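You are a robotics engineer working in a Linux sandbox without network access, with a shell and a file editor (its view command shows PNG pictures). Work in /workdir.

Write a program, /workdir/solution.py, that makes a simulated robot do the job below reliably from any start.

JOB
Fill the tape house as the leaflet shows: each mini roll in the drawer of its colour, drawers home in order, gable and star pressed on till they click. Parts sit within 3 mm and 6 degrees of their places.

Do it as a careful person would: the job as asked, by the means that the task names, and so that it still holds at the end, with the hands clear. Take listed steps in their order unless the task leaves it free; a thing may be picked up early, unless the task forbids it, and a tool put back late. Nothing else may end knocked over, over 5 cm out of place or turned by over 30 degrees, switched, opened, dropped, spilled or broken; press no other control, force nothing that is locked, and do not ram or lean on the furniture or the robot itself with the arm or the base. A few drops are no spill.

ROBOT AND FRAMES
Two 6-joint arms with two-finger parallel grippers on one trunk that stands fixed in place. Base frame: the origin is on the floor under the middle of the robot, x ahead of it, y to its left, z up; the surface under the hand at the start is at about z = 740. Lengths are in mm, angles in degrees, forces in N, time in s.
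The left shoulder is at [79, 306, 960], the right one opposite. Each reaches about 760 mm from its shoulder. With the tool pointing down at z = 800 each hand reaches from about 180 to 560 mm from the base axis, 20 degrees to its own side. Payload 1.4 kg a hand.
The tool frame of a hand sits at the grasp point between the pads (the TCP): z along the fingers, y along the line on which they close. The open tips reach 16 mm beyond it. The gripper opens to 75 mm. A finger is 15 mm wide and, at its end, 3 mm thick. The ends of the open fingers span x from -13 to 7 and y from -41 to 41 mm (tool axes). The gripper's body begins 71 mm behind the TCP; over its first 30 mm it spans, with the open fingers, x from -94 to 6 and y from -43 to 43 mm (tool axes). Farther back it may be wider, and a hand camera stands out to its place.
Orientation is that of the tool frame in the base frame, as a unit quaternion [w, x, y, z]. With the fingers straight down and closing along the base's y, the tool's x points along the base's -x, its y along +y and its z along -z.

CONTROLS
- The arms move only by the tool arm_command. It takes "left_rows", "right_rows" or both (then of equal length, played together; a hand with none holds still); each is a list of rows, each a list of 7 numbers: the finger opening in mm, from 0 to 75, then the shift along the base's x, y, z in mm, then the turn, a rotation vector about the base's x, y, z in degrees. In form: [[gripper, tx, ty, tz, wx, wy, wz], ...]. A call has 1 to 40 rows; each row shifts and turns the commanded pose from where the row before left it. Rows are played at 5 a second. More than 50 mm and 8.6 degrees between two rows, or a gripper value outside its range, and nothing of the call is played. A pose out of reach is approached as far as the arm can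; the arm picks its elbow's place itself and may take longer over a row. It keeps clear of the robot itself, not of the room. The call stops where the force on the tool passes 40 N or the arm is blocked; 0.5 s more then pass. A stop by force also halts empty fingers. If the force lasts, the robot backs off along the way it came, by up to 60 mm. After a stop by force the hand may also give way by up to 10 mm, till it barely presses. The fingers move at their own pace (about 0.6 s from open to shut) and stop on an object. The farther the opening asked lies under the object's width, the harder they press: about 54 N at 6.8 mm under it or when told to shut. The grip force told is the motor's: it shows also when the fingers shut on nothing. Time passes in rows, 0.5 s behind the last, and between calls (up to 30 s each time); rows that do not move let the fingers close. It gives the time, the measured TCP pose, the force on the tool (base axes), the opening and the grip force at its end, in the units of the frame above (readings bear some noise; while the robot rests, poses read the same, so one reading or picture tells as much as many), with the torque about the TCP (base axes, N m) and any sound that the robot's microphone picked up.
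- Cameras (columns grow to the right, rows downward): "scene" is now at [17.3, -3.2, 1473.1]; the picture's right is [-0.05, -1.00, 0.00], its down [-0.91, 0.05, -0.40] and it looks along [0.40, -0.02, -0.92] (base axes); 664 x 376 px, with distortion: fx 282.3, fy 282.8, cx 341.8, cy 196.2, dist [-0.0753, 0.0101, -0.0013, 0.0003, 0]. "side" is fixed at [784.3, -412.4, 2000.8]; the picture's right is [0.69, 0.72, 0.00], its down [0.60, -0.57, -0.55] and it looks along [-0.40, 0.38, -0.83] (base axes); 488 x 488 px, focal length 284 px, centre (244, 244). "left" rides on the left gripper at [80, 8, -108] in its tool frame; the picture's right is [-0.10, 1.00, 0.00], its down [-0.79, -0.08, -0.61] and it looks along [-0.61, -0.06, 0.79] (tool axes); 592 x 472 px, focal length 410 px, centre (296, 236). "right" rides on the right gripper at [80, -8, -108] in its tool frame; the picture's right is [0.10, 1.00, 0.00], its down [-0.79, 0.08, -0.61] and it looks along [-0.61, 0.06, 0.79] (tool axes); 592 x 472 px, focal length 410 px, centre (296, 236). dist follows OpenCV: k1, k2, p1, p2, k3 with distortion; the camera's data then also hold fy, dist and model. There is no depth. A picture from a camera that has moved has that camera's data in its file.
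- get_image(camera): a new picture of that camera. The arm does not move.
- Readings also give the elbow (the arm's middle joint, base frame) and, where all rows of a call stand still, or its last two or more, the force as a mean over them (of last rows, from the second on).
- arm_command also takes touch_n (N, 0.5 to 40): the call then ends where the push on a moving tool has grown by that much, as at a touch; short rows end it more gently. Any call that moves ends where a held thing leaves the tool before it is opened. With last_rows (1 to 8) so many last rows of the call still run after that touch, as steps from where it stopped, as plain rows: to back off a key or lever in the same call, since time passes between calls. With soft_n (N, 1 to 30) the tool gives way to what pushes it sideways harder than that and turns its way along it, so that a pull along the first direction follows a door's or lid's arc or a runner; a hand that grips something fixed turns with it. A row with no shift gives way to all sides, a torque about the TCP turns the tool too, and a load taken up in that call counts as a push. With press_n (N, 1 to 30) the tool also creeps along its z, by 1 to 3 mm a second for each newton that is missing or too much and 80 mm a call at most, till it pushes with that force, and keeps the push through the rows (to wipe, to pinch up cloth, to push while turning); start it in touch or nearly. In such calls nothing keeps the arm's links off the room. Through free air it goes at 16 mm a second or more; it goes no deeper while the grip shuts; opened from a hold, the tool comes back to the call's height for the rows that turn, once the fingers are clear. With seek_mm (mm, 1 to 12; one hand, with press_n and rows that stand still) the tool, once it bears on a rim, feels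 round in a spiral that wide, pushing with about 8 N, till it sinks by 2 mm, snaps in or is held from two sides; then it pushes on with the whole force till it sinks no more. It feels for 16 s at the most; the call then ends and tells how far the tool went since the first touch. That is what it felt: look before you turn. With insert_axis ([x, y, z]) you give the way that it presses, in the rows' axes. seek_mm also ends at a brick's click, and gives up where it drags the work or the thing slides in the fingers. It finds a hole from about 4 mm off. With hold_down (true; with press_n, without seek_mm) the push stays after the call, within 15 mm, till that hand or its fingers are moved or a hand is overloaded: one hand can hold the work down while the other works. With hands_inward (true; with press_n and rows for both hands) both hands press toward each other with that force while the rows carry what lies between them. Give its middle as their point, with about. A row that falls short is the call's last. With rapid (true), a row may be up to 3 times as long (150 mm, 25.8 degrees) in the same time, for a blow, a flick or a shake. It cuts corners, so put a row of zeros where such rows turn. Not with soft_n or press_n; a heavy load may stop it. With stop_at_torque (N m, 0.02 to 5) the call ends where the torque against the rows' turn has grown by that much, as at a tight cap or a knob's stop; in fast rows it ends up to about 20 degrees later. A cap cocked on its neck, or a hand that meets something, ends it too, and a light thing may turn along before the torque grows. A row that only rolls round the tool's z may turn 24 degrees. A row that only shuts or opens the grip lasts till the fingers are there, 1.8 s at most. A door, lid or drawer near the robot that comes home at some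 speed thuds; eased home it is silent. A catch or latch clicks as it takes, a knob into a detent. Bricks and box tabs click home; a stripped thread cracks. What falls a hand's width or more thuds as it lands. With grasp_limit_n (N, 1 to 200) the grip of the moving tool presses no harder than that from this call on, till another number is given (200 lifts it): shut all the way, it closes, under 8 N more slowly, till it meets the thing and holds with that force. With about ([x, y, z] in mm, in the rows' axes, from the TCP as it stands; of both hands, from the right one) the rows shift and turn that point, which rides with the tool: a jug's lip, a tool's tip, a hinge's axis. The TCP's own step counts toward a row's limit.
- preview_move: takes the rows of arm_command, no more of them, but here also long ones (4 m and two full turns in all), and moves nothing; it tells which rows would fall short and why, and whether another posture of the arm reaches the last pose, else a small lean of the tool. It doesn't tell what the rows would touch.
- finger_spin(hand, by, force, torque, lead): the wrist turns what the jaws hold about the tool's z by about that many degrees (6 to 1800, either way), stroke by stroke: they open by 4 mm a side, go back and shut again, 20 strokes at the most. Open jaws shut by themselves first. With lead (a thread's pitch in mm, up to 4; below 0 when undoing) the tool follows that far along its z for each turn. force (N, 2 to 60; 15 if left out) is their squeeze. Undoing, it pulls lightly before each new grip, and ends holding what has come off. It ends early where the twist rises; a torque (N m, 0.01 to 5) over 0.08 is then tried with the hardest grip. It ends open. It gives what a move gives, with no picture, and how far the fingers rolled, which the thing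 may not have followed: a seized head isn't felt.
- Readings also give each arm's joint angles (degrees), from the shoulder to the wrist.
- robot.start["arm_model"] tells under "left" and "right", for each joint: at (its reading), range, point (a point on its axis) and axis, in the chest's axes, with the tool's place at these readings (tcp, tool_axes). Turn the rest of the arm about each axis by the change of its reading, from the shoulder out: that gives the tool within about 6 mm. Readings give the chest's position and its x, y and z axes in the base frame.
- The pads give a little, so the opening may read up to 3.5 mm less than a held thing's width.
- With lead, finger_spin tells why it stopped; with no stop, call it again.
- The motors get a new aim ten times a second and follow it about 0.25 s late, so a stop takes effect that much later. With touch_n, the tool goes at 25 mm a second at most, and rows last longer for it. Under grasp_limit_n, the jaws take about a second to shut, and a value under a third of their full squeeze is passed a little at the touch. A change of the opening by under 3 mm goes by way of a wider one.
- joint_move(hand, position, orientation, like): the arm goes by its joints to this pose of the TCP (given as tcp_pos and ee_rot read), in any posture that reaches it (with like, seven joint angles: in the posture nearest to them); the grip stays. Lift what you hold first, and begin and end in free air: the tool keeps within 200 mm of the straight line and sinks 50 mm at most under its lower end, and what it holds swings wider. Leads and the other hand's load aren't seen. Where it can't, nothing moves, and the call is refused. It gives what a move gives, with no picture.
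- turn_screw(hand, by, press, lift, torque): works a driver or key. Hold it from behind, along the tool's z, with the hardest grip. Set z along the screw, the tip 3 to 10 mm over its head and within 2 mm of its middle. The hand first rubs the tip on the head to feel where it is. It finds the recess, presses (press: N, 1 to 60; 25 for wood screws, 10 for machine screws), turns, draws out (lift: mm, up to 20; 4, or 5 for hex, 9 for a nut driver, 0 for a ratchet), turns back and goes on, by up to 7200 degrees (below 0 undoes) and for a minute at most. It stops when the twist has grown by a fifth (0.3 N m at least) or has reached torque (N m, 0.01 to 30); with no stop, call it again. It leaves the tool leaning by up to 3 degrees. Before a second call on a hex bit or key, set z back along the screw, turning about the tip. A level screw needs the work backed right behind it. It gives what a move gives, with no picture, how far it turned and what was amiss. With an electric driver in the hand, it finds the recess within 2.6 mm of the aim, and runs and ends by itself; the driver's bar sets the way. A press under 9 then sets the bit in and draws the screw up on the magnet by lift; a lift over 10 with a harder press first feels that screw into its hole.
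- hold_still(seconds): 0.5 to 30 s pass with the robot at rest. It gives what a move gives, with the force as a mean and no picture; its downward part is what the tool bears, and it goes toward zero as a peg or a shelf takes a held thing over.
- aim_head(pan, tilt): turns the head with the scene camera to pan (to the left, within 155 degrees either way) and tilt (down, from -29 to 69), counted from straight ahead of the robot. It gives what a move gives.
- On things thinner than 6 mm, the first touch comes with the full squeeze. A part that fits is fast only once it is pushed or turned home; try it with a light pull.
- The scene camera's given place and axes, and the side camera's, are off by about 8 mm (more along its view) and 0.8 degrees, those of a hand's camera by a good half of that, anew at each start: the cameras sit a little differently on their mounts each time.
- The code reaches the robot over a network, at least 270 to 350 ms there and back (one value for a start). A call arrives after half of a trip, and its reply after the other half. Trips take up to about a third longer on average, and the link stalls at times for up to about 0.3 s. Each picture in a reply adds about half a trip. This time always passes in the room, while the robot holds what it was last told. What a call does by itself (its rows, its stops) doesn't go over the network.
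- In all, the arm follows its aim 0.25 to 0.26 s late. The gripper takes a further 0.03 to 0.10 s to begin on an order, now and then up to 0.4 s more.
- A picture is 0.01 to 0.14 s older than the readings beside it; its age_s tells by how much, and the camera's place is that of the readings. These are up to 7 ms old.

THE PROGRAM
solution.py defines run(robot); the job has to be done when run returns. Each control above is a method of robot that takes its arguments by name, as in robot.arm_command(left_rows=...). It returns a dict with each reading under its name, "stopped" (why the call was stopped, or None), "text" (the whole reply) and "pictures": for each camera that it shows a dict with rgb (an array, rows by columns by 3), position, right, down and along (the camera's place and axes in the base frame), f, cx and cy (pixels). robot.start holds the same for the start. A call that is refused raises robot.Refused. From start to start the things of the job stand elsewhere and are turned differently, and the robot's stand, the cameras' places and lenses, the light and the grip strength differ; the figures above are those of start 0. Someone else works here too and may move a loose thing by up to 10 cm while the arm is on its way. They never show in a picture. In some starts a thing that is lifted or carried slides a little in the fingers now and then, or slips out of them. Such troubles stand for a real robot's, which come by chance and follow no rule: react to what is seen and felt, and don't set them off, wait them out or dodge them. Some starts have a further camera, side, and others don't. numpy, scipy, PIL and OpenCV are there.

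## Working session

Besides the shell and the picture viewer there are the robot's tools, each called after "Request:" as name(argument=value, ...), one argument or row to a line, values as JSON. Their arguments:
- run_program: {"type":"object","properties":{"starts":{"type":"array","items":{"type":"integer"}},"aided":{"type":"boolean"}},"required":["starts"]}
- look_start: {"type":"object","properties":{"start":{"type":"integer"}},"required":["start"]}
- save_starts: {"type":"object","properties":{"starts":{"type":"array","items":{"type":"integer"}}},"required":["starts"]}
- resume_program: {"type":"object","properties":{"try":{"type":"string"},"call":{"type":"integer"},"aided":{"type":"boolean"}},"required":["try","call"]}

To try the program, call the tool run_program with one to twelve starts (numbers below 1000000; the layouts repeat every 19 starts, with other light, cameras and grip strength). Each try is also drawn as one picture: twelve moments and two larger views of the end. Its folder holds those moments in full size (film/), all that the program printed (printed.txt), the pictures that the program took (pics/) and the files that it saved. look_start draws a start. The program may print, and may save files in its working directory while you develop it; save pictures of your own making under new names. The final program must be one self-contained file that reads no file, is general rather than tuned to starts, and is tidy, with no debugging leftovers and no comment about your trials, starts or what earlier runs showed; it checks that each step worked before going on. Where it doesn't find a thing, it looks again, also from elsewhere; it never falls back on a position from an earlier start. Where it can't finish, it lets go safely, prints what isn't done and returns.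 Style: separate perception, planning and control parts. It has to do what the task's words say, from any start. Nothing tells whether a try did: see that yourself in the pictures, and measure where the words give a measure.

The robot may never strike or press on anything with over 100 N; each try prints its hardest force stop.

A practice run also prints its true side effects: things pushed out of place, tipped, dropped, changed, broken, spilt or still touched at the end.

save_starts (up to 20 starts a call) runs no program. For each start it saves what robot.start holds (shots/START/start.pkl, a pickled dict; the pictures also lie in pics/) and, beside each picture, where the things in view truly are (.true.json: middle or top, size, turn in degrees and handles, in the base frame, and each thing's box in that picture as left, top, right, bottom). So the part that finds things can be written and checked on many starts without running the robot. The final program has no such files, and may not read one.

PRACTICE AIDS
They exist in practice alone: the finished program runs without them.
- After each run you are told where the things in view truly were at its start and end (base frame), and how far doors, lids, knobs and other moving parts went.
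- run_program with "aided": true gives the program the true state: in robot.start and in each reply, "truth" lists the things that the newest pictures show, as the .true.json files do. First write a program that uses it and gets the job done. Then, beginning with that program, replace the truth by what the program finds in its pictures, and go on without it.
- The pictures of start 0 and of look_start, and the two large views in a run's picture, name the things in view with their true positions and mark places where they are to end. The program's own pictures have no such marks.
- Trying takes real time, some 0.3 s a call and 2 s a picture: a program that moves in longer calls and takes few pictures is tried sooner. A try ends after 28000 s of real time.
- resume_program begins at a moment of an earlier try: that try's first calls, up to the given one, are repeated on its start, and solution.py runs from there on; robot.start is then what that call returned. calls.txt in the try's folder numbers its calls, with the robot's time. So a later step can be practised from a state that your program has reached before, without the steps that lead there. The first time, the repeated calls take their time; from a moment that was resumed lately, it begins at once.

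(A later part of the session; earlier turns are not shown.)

View /workdir/v/a.png

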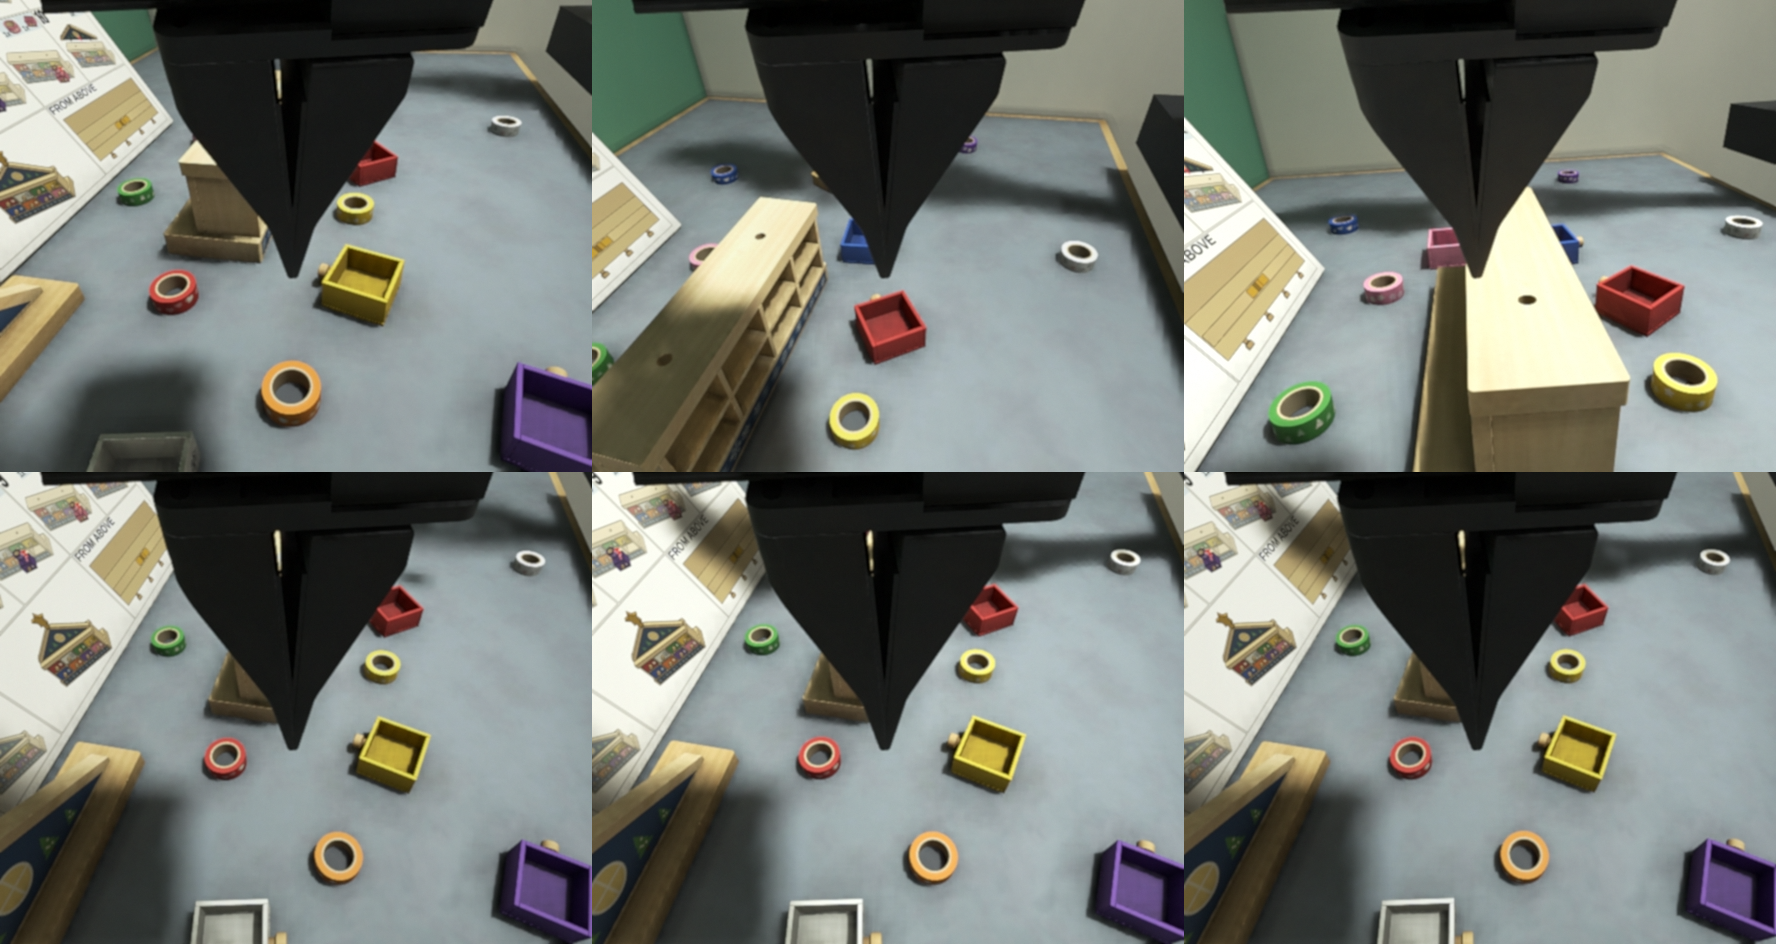

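```bash
cd /workdir/dev; cat > d8.py <<'E'
from replay import *
np.set_printoptions(precision=1,suppress=True,linewidth=200)
def setup(G):
    rt=G['route']
    def route(space,start,goal,opening,room=12.0):
        r=rt(space,start,goal,opening,room)
        if r is None:
            a=space.arm;W=space.world
            print('NOWAY',G['R'].n,opening,room,'joints',a.joints,'ends',space.room(np.array([start,goal]),opening,-5),'goalJ',a.solve(goal),start[:3,3],goal[:3,3])
            for z in(0,10,20,30,45,65,100):
                print(z,[float(space.room((G['shift'](x,0,z)@start)[None],opening,-5)[0].round(1)) for x in(0,-10,-20,-35,-70)],a.solve(G['shift'](0,0,z)@start))
            print([(str(t),space.obstacles and G['room_among'](G['placed']([t]),*space.balls(start[None],a.joints[None],np.array([opening]))).round(1)) for t in W.things if G['gap'](t.pose,start)<250])
        return r
    G['route']=route
    ps=G['plan_setting_down']
    def p2(W,arm):
        r=ps(W,arm)
        if r is None:
            goals,costs=G['free_places'](W,arm.load,[]);tools=goals@G['inverse'](arm.load.place);sp=G['Space'](W,arm,ignore=W.family(arm.load))
            print('SET',np.unique(goals[:,:2,3],axis=0).round().tolist(),np.isfinite(G['strain'](arm,tools)).sum(),sp.room(tools,55).max(),sp.room(G['shift'](z=10)@tools,55).max(),G['to_step'](arm.grasp.seat@arm.load.place),G['to_step'](arm.load.place@arm.grasp.seat))
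        return r
    G['plan_setting_down']=p2
replay(sys.argv[1],int(sys.argv[2]),setup=setup,quiet=True)
E
python3 d8.py ../runs/028_start109 598 | cut -c1-700 & cat > d9.py <<'E'
from t2 import *
np.set_printoptions(precision=1,suppress=True,linewidth=200)
G,g,W,job=load('/tmp/s111.pkl')
r=job.kit[g.ROLL,'red'];a=W.arms[0];sp=g.Space(W,a)
gr=g.GRASPS[g.ROLL];tools=r.pose@np.array([x.landing for x in gr])
print(g.strain(a,tools).reshape(6,-1));print(sp.room(tools,55).reshape(6,-1))
print(a.solve(tools)[:18])
E
python3 d9.py; wait; grep -n "LIMITS\|def slack" -A3 src/30*
```

```text
[[ 0.   0.   0.   0.   0.   0.   0.   0.  19.   inf  inf  inf  inf  inf 18.6  0.   0.   0. ]
 [ 3.7  5.5  6.2  5.6  3.8  0.9  0.   7.   inf  inf  inf  inf  inf  inf  inf  6.5  0.   0.8]
 [23.8 33.2  inf 33.3 24.1 10.7  0.   inf  inf  inf  inf  inf  inf  inf  inf  inf  0.  10.5]
 [33.7  inf  inf  inf 34.1 12.  19.9  inf  inf  inf  inf  inf  inf  inf  inf  inf 19.2 11.8]
 [ inf  inf  inf  inf  inf  9.3  inf  inf  inf  inf  inf  inf  inf  inf  inf  inf  inf  9.1]
 [ inf  inf  inf  inf  inf  6.5  inf  inf  inf  inf  inf  inf  inf  inf  inf  inf  inf  6.3]]
[[ -10.5  -11.4  -11.6  -14.1  -21.3  -32.4  -47.7  -56.2  -57.4  -50.   -50.   -50.   -50.   -50.   -18.8  -11.4   -6.5   -8.9]
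 [ -32.9  -34.   -34.2  -34.   -22.9  -24.1  -35.3  -37.8  -50.   -50.   -50.   -50.   -50.   -50.   -50.   -26.5  -28.9  -31.1]
 [ -61.4  -62.4  -62.7  -51.3  -27.   -18.5  -23.1  -50.   -50.   -50.   -50.   -50.   -50.   -50.   -50.   -50.   -59.   -60.2]
 [ -83.3  -50.   -50.   -50.   -29.   -15.5  -16.7  -50.   -50.   -50.   -50.   -50.   -50.   -50.   -50.   -50.   -82.7  -83. ]
 [ -50.   -50.   -50.   -50.   -50.   -17.2  -50.   -50.   -50.   -50.   -50.   -50.   -50.   -50.   -50.   -50.   -50.  -102.9]
 [ -50.   -50.   -50.   -50.   -50.   -16.5  -50.   -50.   -50.   -50.   -50.   -50.   -50.   -50.   -50.   -50.   -50.  -113.3]]
[[ -33.3   15.6  144.8   15.1   90.   -32.8]
 [ -36.7   16.6  143.3   15.6   90.   -16.3]
 [ -40.4   16.8  142.8   15.8   90.     0. ]
 [ -44.1   16.5  143.3   15.6   90.    16.4]
 [ -47.5   15.4  144.9   15.1   90.    32.9]
 [ -50.5   13.8  147.3   14.3   90.    50. ]
 [ -52.6   11.7  150.4   13.3   90.1   67.8]
 [ -53.6    9.2  153.8   12.4   90.1   86.9]
 [ -53.     6.5  157.2   11.6   90.   107.5]
 [ -50.5    4.1  160.2   11.1   90.   130. ]
 [ -46.     2.3  162.3   10.9   90.   154.4]
 [ -40.3    1.7  163.    10.9   90.  -179.9]
 [ -34.7    2.4  162.3   10.9   90.  -154.2]
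 [ -30.3    4.3  160.2   11.1   90.  -129.8]
 [ -27.8    6.8  157.2   11.6   89.9 -107.3]
 [ -27.2    9.5  153.7   12.4   89.9  -86.7]
 [ -28.2   12.   150.3   13.3   89.9  -67.7]
 [ -30.3   14.1  147.2   14.3   90.   -49.9]]
NOWAY 596 33.4 12.0 joints [27.  72.7 44.2 19.9 93.1  2.6] ends [ 4. 13.] goalJ [ 16.1  38.9 111.7 -14.9  85.9  -5.9] [651.7 -37.  763.8] [ 541.7 -177.9  770.1]
0 [4.0, -5.4, -15.4, -30.4, -22.1] [27.  72.7 44.3 19.8 93.   2.6]
10 [1.0, -6.0, -15.4, -29.7, -22.1] [27.  71.7 43.9 21.2 93.   2.6]
20 [1.0, -9.0, -16.0, -19.7, -19.7] [27.  70.8 43.4 22.6 93.   2.6]
30 [1.0, -9.0, -19.0, -21.0, -21.0] [26.9 70.  42.7 24.1 93.   2.6]
45 [1.0, -6.0, -6.0, -6.0, -6.0] [26.9 69.  41.2 26.5 93.   2.6]
65 [14.0, 14.0, 14.0, 14.0, 14.0] [26.9 68.1 38.4 30.2 93.   2.6]
100 [40.0, 40.0, 40.0, 40.0, 40.0] [26.9 68.4 30.  38.4 93.   2.5]
[('red drawer', array([40.])), ('white drawer', array([40.])), ('red roll', array([40.])), ('leaflet', array([40.])), ('house', array([4.])), ('pink roll', array([40.])), ('green roll', array([-0.7])), ('pink drawer', array([40.])), ('white roll', array([40.]))]
NOWAY 596 33.4 12.0 joints [27.  72.7 44.2 19.9 93.1  2.6] ends [ 4. 13.] goalJ [ 16.1  38.9 111.7 -14.9  85.9  -5.9] [651.7 -37.  763.8] [ 541.7 -177.9  770.1]
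0 [4.0, -5.4, -15.4, -30.4, -22.1] [27.  72.7 44.3 19.8 93.   2.6]
10 [1.0, -6.0, -15.4, -29.7, -22.1] [27.  71.7 43.9 21.2 93.   2.6]
20 [1.0, -9.0, -16.0, -19.7, -19.7] [27.  70.8 43.4 22.6 93.   2.6]
30 [1.0, -9.0, -19.0, -21.0, -21.0] [26.9 70.  42.7 24.1 93.   2.6]
45 [1.0, -6.0, -6.0, -6.0, -6.0] [26.9 69.  41.2 26.5 93.   2.6]
65 [14.0, 14.0, 14.0, 14.0, 14.0] [26.9 68.1 38.4 30.2 93.   2.6]
100 [40.0, 40.0, 40.0, 40.0, 40.0] [26.9 68.4 30.  38.4 93.   2.5]
[('red drawer', array([40.])), ('white drawer', array([40.])), ('red roll', array([40.])), ('leaflet', array([40.])), ('house', array([4.])), ('pink roll', array([40.])), ('green roll', array([-0.7])), ('pink drawer', array([40.])), ('white roll', array([40.]))]
NOWAY 596 33.4 4.0 joints [27.  72.7 44.2 19.9 93.1  2.6] ends [ 4. 13.] goalJ [ 16.1  38.9 111.7 -14.9  85.9  -5.9] [651.7 -37.  763.8] [ 541.7 -177.9  770.1]
0 [4.0, -5.4, -15.4, -30.4, -22.1] [27.  72.7 44.3 19.8 93.   2.6]
10 [1.0, -6.0, -15.4, -29.7, -22.1] [27.  71.7 43.9 21.2 93.   2.6]
20 [1.0, -9.0, -16.0, -19.7, -19.7] [27.  70.8 43.4 22.6 93.   2.6]
30 [1.0, -9.0, -19.0, -21.0, -21.0] [26.9 70.  42.7 24.1 93.   2.6]
45 [1.0, -6.0, -6.0, -6.0, -6.0] [26.9 69.  41.2 26.5 93.   2.6]
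65 [14.0, 14.0, 14.0, 14.0, 14.0] [26.9 68.1 38.4 30.2 93.   2.6]
100 [40.0, 40.0, 40.0, 40.0, 40.0] [26.9 68.4 30.  38.4 93.   2.5]
[('red drawer', array([40.])), ('white drawer', array([40.])), ('red roll', array([40.])), ('leaflet', array([40.])), ('house', array([4.])), ('pink roll', array([40.])), ('green roll', array([-0.7])), ('pink drawer', array([40.])), ('white roll', array([40.]))]
SET [[375.0, -100.0], [375.0, -75.0], [375.0, -50.0], [400.0, -100.0], [400.0, -75.0], [400.0, -50.0], [400.0, 100.0], [450.0, -150.0], [475.0, -150.0], [475.0, 200.0], [500.0, -150.0], [500.0, 175.0], [500.0, 200.0], [525.0, -175.0], [525.0, -150.0], [525.0, 175.0], [525.0, 200.0], [525.0, 225.0], [550.0, -175.0], [550.0, -150.0], [550.0, 175.0], [550.0, 200.0], [550.0, 225.0], [575.0, 250.0]] 98 0.30280083051582096 10.302800830515821 [1.8 0.6 4.5 0.  0.2 0. ] [-4.4 -0.1 -2.3 -0.1  0.2  0.1]
SET [[375.0, -100.0], [375.0, -75.0], [375.0, -50.0], [400.0, -100.0], [400.0, -75.0], [400.0, -50.0], [400.0, 100.0], [450.0, -150.0], [475.0, -150.0], [475.0, 200.0], [500.0, -150.0], [500.0, 175.0], [500.0, 200.0], [525.0, -175.0], [525.0, -150.0], [525.0, 175.0], [525.0, 200.0], [525.0, 225.0], [550.0, -175.0], [550.0, -150.0], [550.0, 175.0], [550.0, 200.0], [550.0, 225.0], [575.0, 250.0]] 98 0.30280083051582096 10.302800830515821 [1.8 0.6 4.5 0.  0.2 0. ] [-4.4 -0.1 -2.3 -0.1  0.2  0.1]
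92:def slack(joints):
93-    """How many degrees are left to the nearest joint limit."""
94-    return np.minimum(joints - JOINT_LOW, JOINT_HIGH - joints).min(axis=-1)
95-
```

```bash
cd /workdir/dev; grep -l "preview_move" *.py; cat mk.sh rec.py | head -120; sed -n 1,22p src/20*
```

```text
e13.py
cd /workdir; (for f in dev/src/*.py; do cat $f; echo; echo; done; for f in rec.py "$@"; do cat dev/$f; done) > solution.py; python3 -c "import solution" && rm -rf __pycache__


# ---- dev only: recorder ----
import pickle, time, traceback, zlib
np.set_printoptions(precision=1, suppress=True, linewidth=200)
class Rec:
    def __init__(s, robot):
        s.robot = robot; s.start = robot.start; s.Refused = robot.Refused; s.n = 0; s.t = 0
        s.f = open('log.pkl', 'wb'); s.out = open('notes.txt', 'w'); s.put('start', {}, robot.start)
    def put(s, name, kw, r):
        d = {k: v for k, v in r.items() if k not in ('arm_model', 'pictures')}
        d['pictures'] = {c: {k: (zlib.crc32(np.ascontiguousarray(v).tobytes()) if k == 'rgb' else v) for k, v in p.items()} for c, p in r.get('pictures', {}).items()}
        s.last = r; s.t = r.get('t', s.t)
        pickle.dump((name, kw, d), s.f); s.f.flush()
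    def note(s, *a):
        print('[%d %.0f]' % (s.n, s.t), *a, file=s.out, flush=True)
    def __getattr__(s, name):
        def call(**kw):
            r = getattr(s.robot, name)(**kw); s.n += 1; s.put(name, kw, r); return r
        return call
def true_pose(t):
    return upright(t['centre'][0], t['centre'][1], 740, t['yaw'] + 90.) @ shift({'little drawer': 6, 'plywood house': -41.7}.get(t['name'], 0))
def run(robot):
    global REC, note
    REC = robot if hasattr(type(robot), 'note') else Rec(robot); note = REC.note
    try: main(REC)
    except Exception:
        note(traceback.format_exc()); print(traceback.format_exc().splitlines()[-1])
    print('calls', REC.n, 't', REC.t, 'cpu %.0f' % time.process_time())
def dump(world, name):
    pickle.dump(([(NOUNS[t.shape],t.pose,t.seen,t.colour,t.side_votes) for t in world.things],[a.faults for a in world.arms],world.rims),open(name,'wb'))
def _short(a):
    if isinstance(a,Thing): return str(a)
    if isinstance(a,Arm): return a.name
    if isinstance(a,Move): return 'Move(%s c%.0f w%.0f tilt%.0f tw%.0f@%.0f -> %s yaw%.0f %s)'%(a.arm.name,a.cost,a.grasp.width,180-lean_of(a.grasp.seat),yaw_of(a.grasp.displacement),a.grasp.seat[1,3],a.goal[:2,3].round(),yaw_of(a.goal),[str(b) for b in a.blockers])
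    if isinstance(a,Grasp): return 'Grasp(w%.0f tilt%.0f)'%(a.width,180-lean_of(a.seat))
    if isinstance(a,Shape): return NOUNS[a]
    return a if isinstance(a,(str,int)) else ''
def _traced(name,f):
    def g(*a,**k):
        note(name,*[s for s in map(_short,a) if s!=''])
        return f(*a,**k)
    return g
def trace(*names):
    for n in names:
        if '.' in n: c,m=n.split('.');setattr(globals()[c],m,_traced(m,getattr(globals()[c],m)))
        else: globals()[n]=_traced(n,globals()[n])
_watch=watch
def watch(arm,*things,**k):
    try: _watch(arm,*things,**k)
    finally: note('   see',*['%s %s m%d%s'%(t,'%.2f/%.2f'%(t.sighting.support,t.sighting.share) if t.sighting else None,t.missed,' '+str(to_step(inverse(t.seat)@t.place)) if t.bearer else '') for t in things])
_straight=Arm.straight
def straight(s,*goals,**k):
    r=_straight(s,*goals,**k);e=to_step(pose(-goals[-1][:3,3])@s.pose@inverse(goals[-1])@pose(goals[-1][:3,3]))
    note('   str err',e,'w%.1f'%s.opening,r.get('heard',''));return r
Arm.straight=straight
_Tinit=Trouble.__init__
def _ti(s,*a): note('!!',*a);_Tinit(s,*a)
Trouble.__init__=_ti
_nudge=Arm.nudge
def nudge(s,goal,spot,lever):
    e=lambda:(carry(s.pose,spot)-carry(goal,spot));a=s.aim;b=e();_nudge(s,goal,spot,lever);note('   nudge',b,'->',e(),'J',[k+1 for k in range(6) if abs(s.aim-a)[k]>1e-6])
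Arm.nudge=nudge
_feel=Entry.feel
def feel(s,*st):
    r=_feel(s,*st);note('   feel',st[-1],'-> %.1f'%r[0],np.array(r[1]));return r
Entry.feel=feel
_press=Arm.press
def press(s,tool,spot,force):
    r=_press(s,tool,spot,force);note('   press',force,'|'.join(l for l in r['text'].split('\n') if not l.startswith(('left','right','chest','head','t:'))));return r
Arm.press=press
_flook=Fitting.look
def flook(s):
    try: _flook(s)
    finally: note('   fit',to_step(inverse(s.bearer.pose@s.seat)@s.part.pose))
Fitting.look=flook
_cen=centred
def centred(r,a):
    note('   off_aim',off_aim(r));return _cen(r,a)
_gu=Job.give_up
def give_up(s): note('GIVE UP',traceback.format_exc()[-900:] if 'Trouble' not in traceback.format_exc().splitlines()[-1] else '');_gu(s)
Job.give_up=give_up
TRACED=('carry_out','slide','pick','set_down','drop_in','centre','Entry.approach','Entry.run','push_home','clasp','release','Job.stow','find','Job.make_way','Job.bring_near','Job.mount','Job.put_back','Fitting.run','Job.inspect','Job.gather')
_wipe=Arm.wipe
def wipe(s,tool,spot,force):
    b=s.pose;r=_wipe(s,tool,spot,force);note('   wipe asked',(tool-b)[:3,3],'went',(s.pose-b)[:3,3],r.get('heard',''));return r
Arm.wipe=wipe
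# =============================================================================
# The kit and the hand. A part's x runs from its front to its back; z = 0 is its foot.
# =============================================================================

TABLE = 740.0
TABLE_AREA = np.array([(180.0, -800.0), (900.0, 800.0)])
RIM_WIDTH = 12.0
MAX_OPENING = 75.0

# The leaflet's order: the upper row from left to right, then the lower row.
COLOURS = ("red", "white", "green", "yellow", "blue", "orange", "purple", "pink")
# Their full tints, as log(red / green) and log(green / blue).
TINTS = np.array([(0.95, 0.10), (0.06, 0.08), (-0.44, 0.58), (0.24, 1.03),
                  (-0.27, -0.49), (0.6, 0.74), (0.34, -0.54), (0.55, -0.12)])
CUBBY_PITCH = 53.65
CUBBIES = {colour: shift(24.3, CUBBY_PITCH * (1.5 - k % 4), 53.65 if k < 4 else 22.1)
           for k, colour in enumerate(COLOURS)}
ROLL_SEAT = shift(z=4.5)
GABLE_SEAT = shift(28.0, 0.0, 93.3)
STAR_SEAT = shift(z=70.0)
GABLE_IN_HOLDER = shift(z=16.0)
STAR_IN_BLOCK = shift(z=18.0)
```

```bash
cd /workdir/dev; cat e13.py | head -30; cat > e21.py <<'E'
import re
def main(robot):
    job=Job(robot);a=job.arms[0];P0=a.chain.tool(a.joints)
    for y in (100,220,306,380,450,520,600):
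        for yaw,tilt in((0,0),(0,30),(60,0),(-60,0),(90,30),(-90,30)):
            T=upright(420,y,754,0)@pointing(yaw,tilt)
            step=np.r_[T[:3,3]-P0[:3,3],turn_vector(T[:3,:3]@P0[:3,:3].T)]
            rows=[[55.,*step.tolist()]]+[[55.,-10.,0,0,0,0,0]]*30
            r=robot.preview_move(left_rows=rows)
            note(y,yaw,tilt,r['text'][:600].replace('\n',' | '))
E
sh mk.sh e21.py
```

```text
import re
def main(robot):
    s=robot.start;out=[]
    P=pose(s['left_tcp_pos'],Rotation.from_quat(np.roll(s['left_ee_rot'],-1)).as_matrix())
    for y,tilt,yaw,z in itertools.product((-70,0,70,150,240),(0,20,33,48),(-50,-15,20),(760,830,930)):
        T=shift(400,y,z)@pointing(yaw,tilt)
        if slack(Chain(1,(0,0,960)).solve(T))<2: continue
        rows=[[60,*(T-P)[:3,3].tolist(),*turn_vector(T[:3,:3]@P[:3,:3].T).tolist()]]+[[60,-8,0,0,0,0,0]]*32
        t=robot.preview_move(left_rows=rows)['text'];out.append((y,tilt,yaw,z,t))
    pickle.dump(out,open('pre.pkl','wb'))
```

Request:
run_program(
  starts=[111],
  aided=true,
)

```text
start 111: the program ran to its end; ended at 15 s after 42 calls; force stops 0; side effects: none; picture: runs/029_start111/film.png
truly, at the start (base frame, mm): plywood house middle [533.0, 36.0, 787.0], turned -90.0 degrees; little drawer middle [421.0, -328.0, 753.0], turned -132.0 degrees; mini roll middle [286.0, 476.0, 747.0], turned -157.0 degrees; little drawer middle [299.0, 142.0, 753.0], turned -161.0 degrees; mini roll middle [433.0, -143.0, 747.0], turned -153.0 degrees; little drawer middle [394.0, -468.0, 753.0], turned -107.0 degrees; mini roll middle [434.0, 137.0, 747.0], turned -175.0 degrees; little drawer middle [661.0, 5.0, 753.0], turned 138.0 degrees; mini roll middle [407.0, 71.0, 747.0], turned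 -125.0 degrees; little drawer middle [546.0, -438.0, 753.0], turned -167.0 degrees; mini roll middle [680.0, 150.0, 747.0], turned 25.0 degrees; little drawer middle [364.0, 368.0, 753.0], turned -92.0 degrees; mini roll middle [725.0, 265.0, 747.0], turned 125.0 degrees; little drawer middle [475.0, 440.0, 753.0], turned 60.0 degrees; mini roll middle [659.0, -183.0, 747.0], turned 6.0 degrees; little drawer middle [666.0, -263.0, 753.0], turned 158.0 degrees
truly, at the end (base frame, mm): plywood house middle [533.0, 36.0, 787.0], turned -90.0 degrees; little drawer middle [421.0, -328.0, 753.0], turned -132.0 degrees; mini roll middle [286.0, 476.0, 747.0], turned -157.0 degrees; little drawer middle [299.0, 142.0, 753.0], turned -161.0 degrees; mini roll middle [433.0, -143.0, 747.0], turned -153.0 degrees; little drawer middle [394.0, -468.0, 753.0], turned -107.0 degrees; mini roll middle [434.0, 137.0, 747.0], turned -175.0 degrees; little drawer middle [661.0, 5.0, 753.0], turned 138.0 degrees; mini roll middle [407.0, 71.0, 747.0], turned -125.0 degrees; little drawer middle [546.0, -438.0, 753.0], turned -167.0 degrees; mini roll middle [680.0, 150.0, 747.0], turned 25.0 degrees; little drawer middle [364.0, 368.0, 753.0], turned -92.0 degrees; mini roll middle [725.0, 265.0, 747.0], turned 125.0 degrees; little drawer middle [475.0, 440.0, 753.0], turned 60.0 degrees; mini roll middle [659.0, -183.0, 747.0], turned 6.0 degrees; little drawer middle [666.0, -263.0, 753.0], turned 158.0 degrees
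calls 42 t 0.0 cpu 1
```

```bash
cd /workdir/dev; sh mk.sh e20.py; cut -c1-330 ../runs/029_start111/notes.txt
```

```text
[1 0] 100 0 0 left hand would fall short: row 27, 28, 29, 30, 31 (row 27: the arm would meet the robot's body; short by 10.0 mm and 0.0 degrees; no clear posture reaches the last pose from here)
[2 0] 100 0 30 left hand would fall short: row 12, 13, 14, 15, 16, 17, 18, 19, 20, 21, 22, 23, 24, 25, 26, 27, 28, 29, 30, 31 (row 12: the arm would meet the robot's body; short by 4.0 mm and 0.0 degrees; no clear posture reaches the last pose from here)
[3 0] 100 60 0 left hand would fall short: row 22, 23, 24, 25, 26, 27, 28, 29, 30, 31 (row 22: the arm would meet the robot's body; short by 10.0 mm and 0.0 degrees; no clear posture reaches the last pose from here)
[4 0] 100 -60 0 left hand would fall short: row 22, 23, 24, 25, 26, 27, 28, 29, 30, 31 (row 22: the arm would meet the robot's body; short by 12.0 mm and 0.0 degrees; no clear posture reaches the last pose from here)
[5 0] 100 90 30 left hand would fall short: row 1, 2, 3, 4, 5, 6, 7, 8, 9, 10, 11, 12, 13, 14, 15, 16, 17, 18, 19, 20, 21, 22, 23, 24, 25, 26, 27, 28, 29, 30, 31 (row 1: joint 6 at its end (1 is at the shoulder); short by 26.0 mm and 9.0 degrees; no clear posture reaches the last pose from here)
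[6 0] 100 -90 30 left hand would fall short: row 21, 22, 23, 24, 25, 26, 27, 28, 29, 30, 31 (row 21: the arm would meet the robot's body; short by 7.0 mm and 0.0 degrees; no clear posture reaches the last pose from here)
[7 0] 220 0 0 left hand would fall short: row 24, 25, 26, 27, 28, 29, 30, 31 (row 24: the arm would meet the robot's body; short by 11.0 mm and 0.0 degrees; no clear posture reaches the last pose from here)
[8 0] 220 0 30 left hand would fall short: row 12, 13, 14, 15, 16, 17, 18, 19, 20, 21, 22, 23, 24, 25, 26, 27, 28, 29, 30, 31 (row 12: the arm would meet the robot's body; short by 4.0 mm and 0.0 degrees; no clear posture reaches the last pose from here)
[9 0] 220 60 0 left hand would fall short: row 22, 23, 24, 25, 26, 27, 28, 29, 30, 31 (row 22: the arm would meet the robot's body; short by 10.0 mm and 0.0 degrees; no clear posture reaches the last pose from here)
[10 0] 220 -60 0 left hand would fall short: row 22, 23, 24, 25, 26, 27, 28, 29, 30, 31 (row 22: the arm would meet the robot's body; short by 12.0 mm and 0.0 degrees; no clear posture reaches the last pose from here)
[11 0] 220 90 30 left hand would fall short: row 11, 12, 13, 14, 15, 16, 17, 18, 19, 20, 21, 22, 23, 24, 25, 26, 27, 28, 29, 30, 31 (row 11: joint 6 at its end (1 is at the shoulder); short by 9.0 mm and 0.0 degrees; no clear posture reaches the last pose from here)
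[12 0] 220 -90 30 left hand would fall short: row 21, 22, 23, 24, 25, 26, 27, 28, 29, 30, 31 (row 21: the arm would meet the robot's body; short by 7.0 mm and 0.0 degrees; no clear posture reaches the last pose from here)
[13 0] 306 0 0 left hand would fall short: row 23, 24, 25, 26, 27, 28, 29, 30, 31 (row 23: the arm would meet the robot's body; short by 6.0 mm and 0.0 degrees; no clear posture reaches the last pose from here)
[14 0] 306 0 30 left hand would fall short: row 12, 13, 14, 15, 16, 17, 18, 19, 20, 21, 22, 23, 24, 25, 26, 27, 28, 29, 30, 31 (row 12: the arm would meet the robot's body; short by 4.0 mm and 0.0 degrees; no clear posture reaches the last pose from here)
[15 0] 306 60 0 left hand would fall short: row 22, 23, 24, 25, 26, 27, 28, 29, 30, 31 (row 22: the arm would meet the robot's body; short by 10.0 mm and 0.0 degrees; no clear posture reaches the last pose from here)
[16 0] 306 -60 0 left hand would fall short: row 22, 23, 24, 25, 26, 27, 28, 29, 30, 31 (row 22: the arm would meet the robot's body; short by 12.0 mm and 0.0 degrees; no clear posture reaches the last pose from here)
[17 0] 306 90 30 left hand would fall short: row 21, 22, 23, 24, 25, 26, 27, 28, 29, 30, 31 (row 21: the arm would meet the robot's body; short by 7.0 mm and 0.0 degrees; no clear posture reaches the last pose from here)
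[18 0] 306 -90 30 left hand would fall short: row 21, 22, 23, 24, 25, 26, 27, 28, 29, 30, 31 (row 21: the arm would meet the robot's body; short by 7.0 mm and 0.0 degrees; no clear posture reaches the last pose from here)
[19 0] 380 0 0 left hand would fall short: row 24, 25, 26, 27, 28, 29, 30, 31 (row 24: the arm would meet the robot's body; short by 5.0 mm and 0.0 degrees; no clear posture reaches the last pose from here)
[20 0] 380 0 30 left hand would fall short: row 12, 13, 14, 15, 16, 17, 18, 19, 20, 21, 22, 23, 24, 25, 26, 27, 28, 29, 30, 31 (row 12: the arm would meet the robot's body; short by 4.0 mm and 0.0 degrees; no clear posture reaches the last pose from here)
[21 0] 380 60 0 left hand would fall short: row 22, 23, 24, 25, 26, 27, 28, 29, 30, 31 (row 22: the arm would meet the robot's body; short by 10.0 mm and 0.0 degrees; no clear posture reaches the last pose from here)
[22 0] 380 -60 0 left hand would fall short: row 22, 23, 24, 25, 26, 27, 28, 29, 30, 31 (row 22: the arm would meet the robot's body; short by 11.0 mm and 0.0 degrees; no clear posture reaches the last pose from here)
[23 0] 380 90 30 left hand would fall short: row 21, 22, 23, 24, 25, 26, 27, 28, 29, 30, 31 (row 21: the arm would meet the robot's body; short by 7.0 mm and 0.0 degrees; no clear posture reaches the last pose from here)
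[24 0] 380 -90 30 left hand would fall short: row 11, 12, 13, 14, 15, 16, 17, 18, 19, 20, 21, 22, 23, 24, 25, 26, 27, 28, 29, 30, 31 (row 11: joint 6 at its end (1 is at the shoulder); short by 7.0 mm and 0.0 degrees; no clear posture reaches the last pose from here)
[25 0] 450 0 0 left hand would fall short: row 27, 28, 29, 30, 31 (row 27: the arm would meet the robot's body; short by 12.0 mm and 0.0 degrees; no clear posture reaches the last pose from here)
[26 0] 450 0 30 left hand would fall short: row 23, 24, 25, 26, 27, 28, 29, 30, 31 (row 23: the arm would meet the robot's body; short by 9.0 mm and 0.0 degrees; no clear posture reaches the last pose from here)
[27 0] 450 60 0 left hand would fall short: row 28, 29, 30, 31 (row 28: the arm would meet the robot's body; short by 12.0 mm and 0.0 degrees; no clear posture reaches the last pose from here; it does with the tool turned by [-29.0, -8.0, 0.0] degrees about the base axes)
[28 0] 450 -60 0 left hand would fall short: row 22, 23, 24, 25, 26, 27, 28, 29, 30, 31 (row 22: the arm would meet the robot's body; short by 12.0 mm and 0.0 degrees; no clear posture reaches the last pose from here)
[29 0] 450 90 30 left hand would fall short: row 21, 22, 23, 24, 25, 26, 27, 28, 29, 30, 31 (row 21: the arm would meet the robot's body; short by 7.0 mm and 0.0 degrees; no clear posture reaches the last pose from here)
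[30 0] 450 -90 30 left hand would fall short: row 1, 2, 3, 4, 5, 6, 7, 8, 9, 10, 11, 12, 13, 14, 15, 16, 17, 18, 19, 20, 21, 22, 23, 24, 25, 26, 27, 28, 29, 30, 31 (row 1: joint 6 at its end (1 is at the shoulder); short by 11.0 mm and 3.0 degrees; no clear posture reaches the last pose from here)
[31 0] 520 0 0 every row is in reach
[32 0] 520 0 30 every row is in reach
[33 0] 520 60 0 every row is in reach
[34 0] 520 -60 0 left hand would fall short: row 25, 26, 27, 28, 29, 30, 31 (row 25: the arm would meet the robot's body; short by 5.0 mm and 0.0 degrees; no clear posture reaches the last pose from here)
[35 0] 520 90 30 left hand would fall short: row 25, 26, 27, 28, 29, 30, 31 (row 25: the arm would meet the robot's body; short by 7.0 mm and 0.0 degrees; no clear posture reaches the last pose from here; it does with the tool turned by [-30.0, 0.0, 0.0] degrees about the base axes)
[36 0] 520 -90 30 left hand would fall short: row 1, 2, 3, 4, 5, 6, 7, 8, 9, 10, 11, 12, 13, 14, 15, 16, 17, 18, 19, 20, 21, 22, 23, 24, 25, 26, 27, 28, 29, 30, 31 (row 1: joint 6 at its end (1 is at the shoulder); short by 42.0 mm and 8.0 degrees; no clear posture reaches the last pose from here)
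[37 0] 600 0 0 every row is in reach
[38 0] 600 0 30 every row is in reach
[39 0] 600 60 0 every row is in reach
[40 0] 600 -60 0 left hand would fall short: row 24, 25, 26, 27, 28, 29, 30, 31 (row 24: joint 6 at its end (1 is at the shoulder); short by 11.0 mm and 0.0 degrees; no clear posture reaches the last pose from here; it does with the tool turned by [8.0, 29.0, 0.0] degrees about the base axes)
[41 0] 600 90 30 every row is in reach
[42 0] 600 -90 30 left hand would fall short: row 1, 2, 3, 4, 5, 6, 7, 8, 9, 10, 11, 12, 13, 14, 15, 16, 17, 18, 19, 20, 21, 22, 23, 24, 25, 26, 27, 28, 29, 30, 31 (row 1: joint 6 at its end (1 is at the shoulder); short by 75.0 mm and 13.0 degrees; no clear posture reaches the last pose from here)
```

```bash
cd /workdir/dev; ./e <<'E'
# slips
cut('45','    @contextlib.contextmanager\n    def sagging','    def apparent(','')
sub('75','''            with thing.sagging(height / 3):
                watch(arm, thing)
''','''            watch(arm, thing)
''')
sub('45',"        self.sighting = None\n","        self.sighting, self.last_support = None, 0.0\n")
sub('50',"        view.found.append(thing)\n        if thing.bearer or","        thing.last_support = sighting.support\n        view.found.append(thing)\n        if thing.bearer or")
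sub('50','''        lopsided = sighting''','''        if thing.bearer in self.arms and thing.shape in LIFTED and sighting.support < thing.last_support - 0.08:
            sighting = self.slipped_sighting(view, thing, sighting)
        lopsided = sighting''')
sub('50','''    def accept(self, view''','''    @staticmethod
    def slipped_sighting(view, thing, sighting):
        """Tries whether a held thing has slid down or swung between the pads, and seats it anew if so."""
        swings = shift(z=10.0) @ turn("y", np.outer((1, -1), (12.0, 24.0, 36.0, 48.0)).ravel()) @ shift(z=-10.0)
        seats = [*(thing.place @ shift(z=np.array([-8.0, -16.0, -24.0]))), *(swings @ thing.place)]
        spread = view.doubt(thing) + np.diag(thing.apparent(thing.play) ** 2)
        hand, screens = inverse(view.arm.camera) @ thing.bearer.pose, view.screens(but=view.world.family(thing))
        tries = [Sighting(view.picture, thing.shape, hand @ seat, spread, screens) for seat in seats]
        best = max(tries, key=lambda one: one.support * (one.evidence > 0.6 * sighting.evidence))
        if best.support < max(sighting.support + 0.1, LEAST_SUPPORT[thing.shape] - 0.06):
            return sighting
        thing.put(thing.bearer, inverse(hand) @ best.pose, thing.play, thing.play)
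        return best

    def accept(self, view''')
sub('50','LOST = 5 ','LIFTED = (ROLL, DRAWER, GABLE, STAR)\nLOST = 5 ')
cut('75','def set_down(arm','    release(arm, grasp.opening)\n    rise(arm, grasp.lift)\n    watch','''def askew(arm):
    """Whether the load has moved far in the fingers, or cannot be made out there."""
    return arm.load.missed > 1 or misfit(arm.load.place, inverse(arm.grasp.seat)) > 11.0


def set_down(arm, goal):
    """Carries the load to a pose on the table, and lets it go there. The table rights a load that hangs askew."""
    thing, grasp = arm.load, arm.grasp
    arm.travel(shift(z=38.0) @ goal @ grasp.seat if askew(arm) else shift(z=13.0) @ goal @ inverse(thing.place))
    arm.look()
    if askew(arm):
        thing.put(arm, inverse(grasp.seat), thing.play, thing.play)
    arm.straight(shift(z=-0.5) @ goal @ inverse(thing.place), speed=30.0, touching=True)
''')
sub('75','''    def tool(self, stage):
        return self.house''','''    def tool(self, stage):
        if askew(self.arm):
            raise Trouble(f"the {self.drawer} has moved in the fingers")
        return self.house''')
sub('66',"ignore=world.family(arm.load)), goals @ inverse(arm.load.place),","ignore=world.family(arm.load)), goals @ arm.grasp.seat,")
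# near things
sub('60','''# The robot's body, as the height and the front of a low part and a high part.
TRUNK = ((865.0, 187.0), (1000.0, 95.0))''','''# The robot's body, as the front, the half width and the height of a low part and a high part.
TRUNK = ((187.0, 430.0, 865.0), (95.0, 1000.0, 1000.0))''')
sub('60','''            ahead = [np.maximum(as_read[..., 2] - top, as_read[..., 0] - front) for top, front in TRUNK]
''','''            as_read[..., 1] = np.abs(as_read[..., 1])
            ahead = [(as_read - corner).max(axis=-1) for corner in TRUNK]
''')
sub('64','''def tilt_cost(tilt):
    return tilt ** 2 / 60
''','''def tilt_cost(tilt):
    """The fingers point back toward the robot only where a thing lies too near it for other grasps."""
    return tilt ** 2 / 60 + 40.0 * (tilt < 0)
''')
sub('64','''    for tilt in (0, 15, 30, 40, 47):
        for yaw in (0, 180):
            for back in (0.0, 13.0)[:1 + (tilt > 30)]:
                seat = turn("z", yaw) @ pinch((-back, 0, 15 + tilt / 20), 9.0, 0, tilt)
                yield small_grasp(seat, 48.0, 32.0, tilt_cost(tilt) + back)
            yield small_grasp(pinch((-5.9, 0, 14 + tilt / 20), 8.0, yaw + 90, tilt), 59.8, 32.0, tilt_cost(tilt) + 12)
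''','''    for tilt, yaw in itertools.product((0, 15, 30, 40, 47, -18), (0, 180)):
        level = 14 + abs(tilt) / 20
        for back in (0.0, 13.0)[:1 + (tilt > 30)]:
            seat = turn("z", yaw) @ pinch((-back, 0, level + 1), 9.0, 0, tilt)
            yield small_grasp(seat, 48.0, 32.0, tilt_cost(tilt) + back)
        yield small_grasp(pinch((-5.9, 0, level), 8.0, yaw + 90, tilt), 59.8, 32.0, tilt_cost(tilt) + 12)
''')
sub('64',"           for tilt in (0, 15, 30, 40, 48, 52) for yaw in range(0, 360, 20)],","           for tilt in (0, 15, 30, 40, 48, 52, -18) for yaw in range(0, 360, 20)],")
# way out
sub('60','''def shortest_way(''','''def way_out(space, opening):
    """Tool poses that lead up from a tight place with as much room as can be had, or None."""
    x, y, z = grid((-8, 0, 8), (-8, 0, 8), (40, 70, 100))
    shares = np.linspace(0, 1, 12)[:, None]
    ways = shift(x * (3 * shares).clip(0, 1), y * (3 * shares).clip(0, 1), z * shares ** 2) @ space.arm.pose
    rooms = space.room(ways.reshape(-1, 4, 4), opening, slack(space.arm.joints).clip(None, 2) - 1).reshape(12, -1)
    merits = (rooms[1:].min(axis=0) - rooms[0]).clip(None, 0) + (rooms[-1].clip(None, 14) - rooms[0]) / 2 - z / 100
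    return ways[:, merits.argmax()] if merits.max() > 0 else None


def shortest_way(''')
sub('70','''        self.mishaps.append(goal)
        raise NoWay''','''        tools = way_out(space, self.opening) if may_back_out else None
        if tools is not None:
            self.follow(tools, 40.0, touching=True)
            return self.travel(goal, grip, speed, alone, may_back_out=False)
        self.mishaps.append(goal)
        raise NoWay''')
sub('70',"speed=200.0, alone=True):","speed=200.0, alone=True, may_back_out=True):")
# survey
sub('50',"box(np.arange(240, 830, 25)","box(np.arange(215, 830, 25)")
sub('60',"    stations = ((280, 1000), (430, 960), (380, 900), (520, 940), (550, 890))[:2 if highest_only else None]\n    bearings, yaws, tilts = grid(np.arange(-42, 43, 14), (-60, -30, 0, 30, 60), (0, 15, 30))",
"    stations = ((280, 1000), (430, 960), (250, 940), (380, 900), (520, 940), (550, 890))[:2 if highest_only else None]\n    bearings, yaws, tilts = grid(np.arange(-42, 57, 14), (-60, -30, 0, 30, 60), (-22, 0, 15, 30))")
sub('60',"upright(*arm.chain.shoulder[:2], height, bearings) @","upright(*arm.chain.shoulder[:2], height, -arm.chain.side * bearings) @")
cut('80','def look_around(','def survey(','''def look_around(world, weights, wanted, count):
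    """Takes the picture that shows most of the weighted table spots.

    As the count of a search's pictures grows, small parts may be fainter, and what was seen long ago is seen anew.
    """
    weights = weights * (world.inside_rims(TABLE_SPOTS) > 15)
    arm, tool, shown = best_view(world, weights, highest_only=not world.of(LEAFLET))
    world.unseen = (world.unseen * (1 - 0.4 * shown)) ** (0.9 if count > 8 else 1)
    with contextlib.suppress(NoWay):
        arm.travel(tool, alone=gap(arm.other.pose, tool) < 330)
        world.observe(arm, arm.picture(), wanted, leniency=np.clip(0.012 * (count - 6), 0.0, 0.1))


''')
sub('80',"(count % 3 == 2), missing_shapes(world))","(count % 3 == 2), missing_shapes(world), count)")
sub('80',"[world.sought_as(thing)])","[world.sought_as(thing)], count)")
sub('50','''    def __init__(self, world, arm, picture):
        self.world, self.arm, self.picture = world, arm, picture
''','''    def __init__(self, world, arm, picture, leniency):
        self.world, self.arm, self.picture, self.leniency = world, arm, picture, leniency
''')
sub('50',"def observe(self, arm, picture, wanted=()):","def observe(self, arm, picture, wanted=(), leniency=0.0):")
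sub('50',"View(self, arm, picture)","View(self, arm, picture, leniency)")
sub('50','''    def vividness(self, sighting):
        """How much support a small part may lack, as its colour is too full to be that of wood or of the table."""
        tint = self.tint(sighting) if sighting.shape in SMALL else None
        return 0.0 if tint is None else np.clip(np.linalg.norm(tint) - 0.45, 0.0, 0.14)
''','''    def allowance(self, sighting):
        """How much support a small part may lack, the more if its colour is too full for wood or for the table."""
        tint = self.tint(sighting) if sighting.shape in SMALL else None
        return 0.0 if tint is None else np.clip(np.linalg.norm(tint) - 0.45, self.leniency, 0.14)
''')
sub('50',"0.18 * stowed, view.vividness(sighting))","0.18 * stowed, view.allowance(sighting))")
sub('50',"- view.vividness(sighting)","- view.allowance(sighting)")
sub('70','''    def look(self, *wanted):
        return self.world.observe(self, self.picture(), wanted)''','''    def look(self, *wanted, leniency=0.0):
        return self.world.observe(self, self.picture(), wanted, leniency)''')
sub('80',"world.observe(arm, arm.picture(), wanted, leniency=","arm.look(*wanted, leniency=")
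E
grep -n "def pointing" -A5 src/10*; grep -n "look\b\|def look\|observe" mock.py | head; cat > d10.py <<'E'
from t2 import *
import time,cv2
np.set_printoptions(precision=1,suppress=True,linewidth=220)
G,g,W,job=load('/tmp/s111.pkl')
r=job.kit[g.ROLL,'red']
print([(a.name,[(round(c),round(180-g.lean_of(x.seat))) for c,x in g.takeable(W,a,r.pose,g.GRASPS[g.ROLL])[:4]]) for a in W.arms])
for t in list(W.things):
    if t.shape in g.SMALL: W.remove(t)
for sh in(g.ROLL,g.DRAWER):
  print(g.NOUNS[sh])
  for x in(170,185,200,215,230,245):
    print(x,[sum(any(g.takeable(W,a,g.upright(x,y,740,yaw),g.GRASPS[sh]) for a in W.arms) for yaw in(0,30,60,100)) for y in range(-450,600,75)])
for x in(215,240,265,290):
    row=[]
    for y in range(-475,600,100):
        w=np.zeros(len(g.TABLE_SPOTS));k=np.linalg.norm(g.TABLE_SPOTS[:,:2]-(x,y),axis=1).argmin();w[k]=1
        row.append(g.best_view(W,w)[2][k])
    print(x,np.array(row))
t=time.time();g.best_view(W,np.ones(len(g.TABLE_SPOTS)));print(time.time()-t)
E
python3 d10.py
```

```text
29:    def look(s,*w):
31:    A.__init__,A.follow,A.set_grip,A.look=init,follow,set_grip,look
[('left', [(0, 0), (47, 18), (47, 18), (47, 18)]), ('right', [])]
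roll
170 [4, 4, 4, 4, 4, 4, 4, 4, 4, 4, 4, 4, 4, 4]
185 [4, 4, 4, 4, 4, 4, 4, 4, 4, 4, 4, 4, 4, 4]
200 [4, 4, 4, 4, 4, 4, 4, 4, 4, 4, 4, 4, 4, 4]
215 [4, 4, 4, 4, 4, 4, 4, 4, 4, 4, 4, 4, 4, 4]
230 [4, 4, 4, 4, 4, 4, 4, 4, 4, 4, 4, 4, 4, 4]
245 [4, 4, 4, 4, 4, 4, 4, 4, 4, 4, 4, 4, 4, 4]
drawer
170 [2, 2, 2, 2, 2, 2, 2, 2, 2, 2, 2, 2, 4, 4]
185 [3, 4, 4, 4, 4, 4, 4, 4, 4, 4, 4, 4, 4, 4]
200 [3, 4, 4, 4, 4, 4, 4, 4, 4, 4, 4, 4, 4, 4]
215 [4, 4, 4, 4, 4, 4, 4, 4, 4, 4, 4, 4, 4, 4]
230 [4, 4, 4, 4, 4, 4, 4, 4, 4, 4, 4, 4, 4, 4]
245 [4, 4, 4, 4, 4, 4, 4, 4, 4, 4, 4, 4, 4, 4]
215 [1. 1. 1. 1. 1. 1. 1. 1. 1. 1. 1.]
240 [1. 1. 1. 1. 1. 1. 1. 1. 1. 1. 1.]
265 [1. 1. 1. 1. 1. 1. 1. 1. 1. 1. 1.]
290 [1. 1. 1. 1. 1. 1. 1. 1. 1. 1. 1.]
0.518984317779541
```

```bash
cd /workdir/dev; sed -i 's/def look(s,\*w):/def look(s,*w,**k):/' mock.py; cat > d11.py <<'E'
from replay import *
np.set_printoptions(precision=1,suppress=True,linewidth=200)
def setup(G):
    H=dict(G);exec(open('src/50_world.py').read(),H)
    for m in('follow','accept'): setattr(G['World'],m,getattr(H['World'],m))
    G['View'].allowance=H['View'].allowance;G['View'].leniency=0.;G['Thing'].last_support=0.
    if not hasattr(G['Thing'],'faintness'): G['Thing'].faintness=0.
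    f=H['World'].slipped_sighting;n=[0]
    def ss(view,t,s):
        p=t.place;t0=time.time();r=f(view,t,s);n[0]+=1
        if r is not s: print(G['R'].n,'#',n[0],t,'%.2f -> %.2f (last %.2f) %.2fs'%(s.support,r.support,t.last_support,time.time()-t0),G['to_step'](G['inverse'](p)@t.place),'misfit %.1f'%G['misfit'](t.place,G['inverse'](t.bearer.grasp.seat)))
        return r
    G['World'].slipped_sighting=staticmethod(ss);G['N']=n
    tl=G['Entry'].tool;mx=[0]
    def tool(s,st): mx.append(G['misfit'](s.drawer.place,G['inverse'](s.arm.grasp.seat)));return tl(s,st)
    G['Entry'].tool=tool;G['MX']=mx
G=replay(sys.argv[1],int(sys.argv[2]),setup=setup,quiet=True);print(sys.argv[1],G['R'].n,'tests',G['N'],'entry misfit',np.percentile(G['MX'],[50,90,100]))
E
(python3 d11.py ../runs/028_start130 273;python3 d11.py ../runs/027_start110 835; python3 d11.py ../runs/028_start109 590) > /tmp/o1 2>&1 & (python3 d11.py ../runs/028_start129 850; python3 d11.py ../runs/028_start115 740;python3 d11.py ../runs/028_start128 740) > /tmp/o2 2>&1; wait; cat /tmp/o1 /tmp/o2
```

```text
75 # 1 yellow roll 0.51 -> 0.89 (last 0.64) 0.13s [-2.3 -0.  14.2 -0.5 19.3  0.1] misfit 19.2
DIVERGED at 76 get_image arm_command
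../runs/028_start130 76 tests [1] entry misfit [0. 0. 0.]
163 # 2 yellow roll 0.68 -> 0.86 (last 0.78) 0.19s [-5.5  0.  -1.   0.6  1.1 -0. ] misfit 5.8
DIVERGED at 164 arm_command get_image
../runs/027_start110 164 tests [2] entry misfit [0. 0. 0.]
396 # 2 yellow drawer 0.41 -> 0.77 (last 0.51) 0.19s [ -5.4  -0.4   6.2   0.4 -29.4  -0.3] misfit 23.3
DIVERGED at 420 arm_command get_image
../runs/028_start109 420 tests [2] entry misfit [0. 0. 0.]
39 # 1 red roll 0.57 -> 0.86 (last 0.70) 0.14s [ 2.9  0.  21.1  0.4 15.8 -0.1] misfit 26.3
DIVERGED at 40 get_image arm_command
../runs/028_start129 40 tests [1] entry misfit [0. 0. 0.]
720 # 7 star 0.32 -> 0.43 (last 0.53) 0.13s [ 0.   1.3  0.5  2.7 -0.4  0.2] misfit 2.7
../runs/028_start115 740 tests [12] entry misfit [1.7 2.7 2.8]
403 # 5 blue roll 0.48 -> 0.80 (last 0.61) 0.09s [ 1.6  0.2 10.9 -0.2 10.2  0.4] misfit 13.8
DIVERGED at 404 get_image arm_command
../runs/028_start128 404 tests [5] entry misfit [0.9 1.2 1.3]
```

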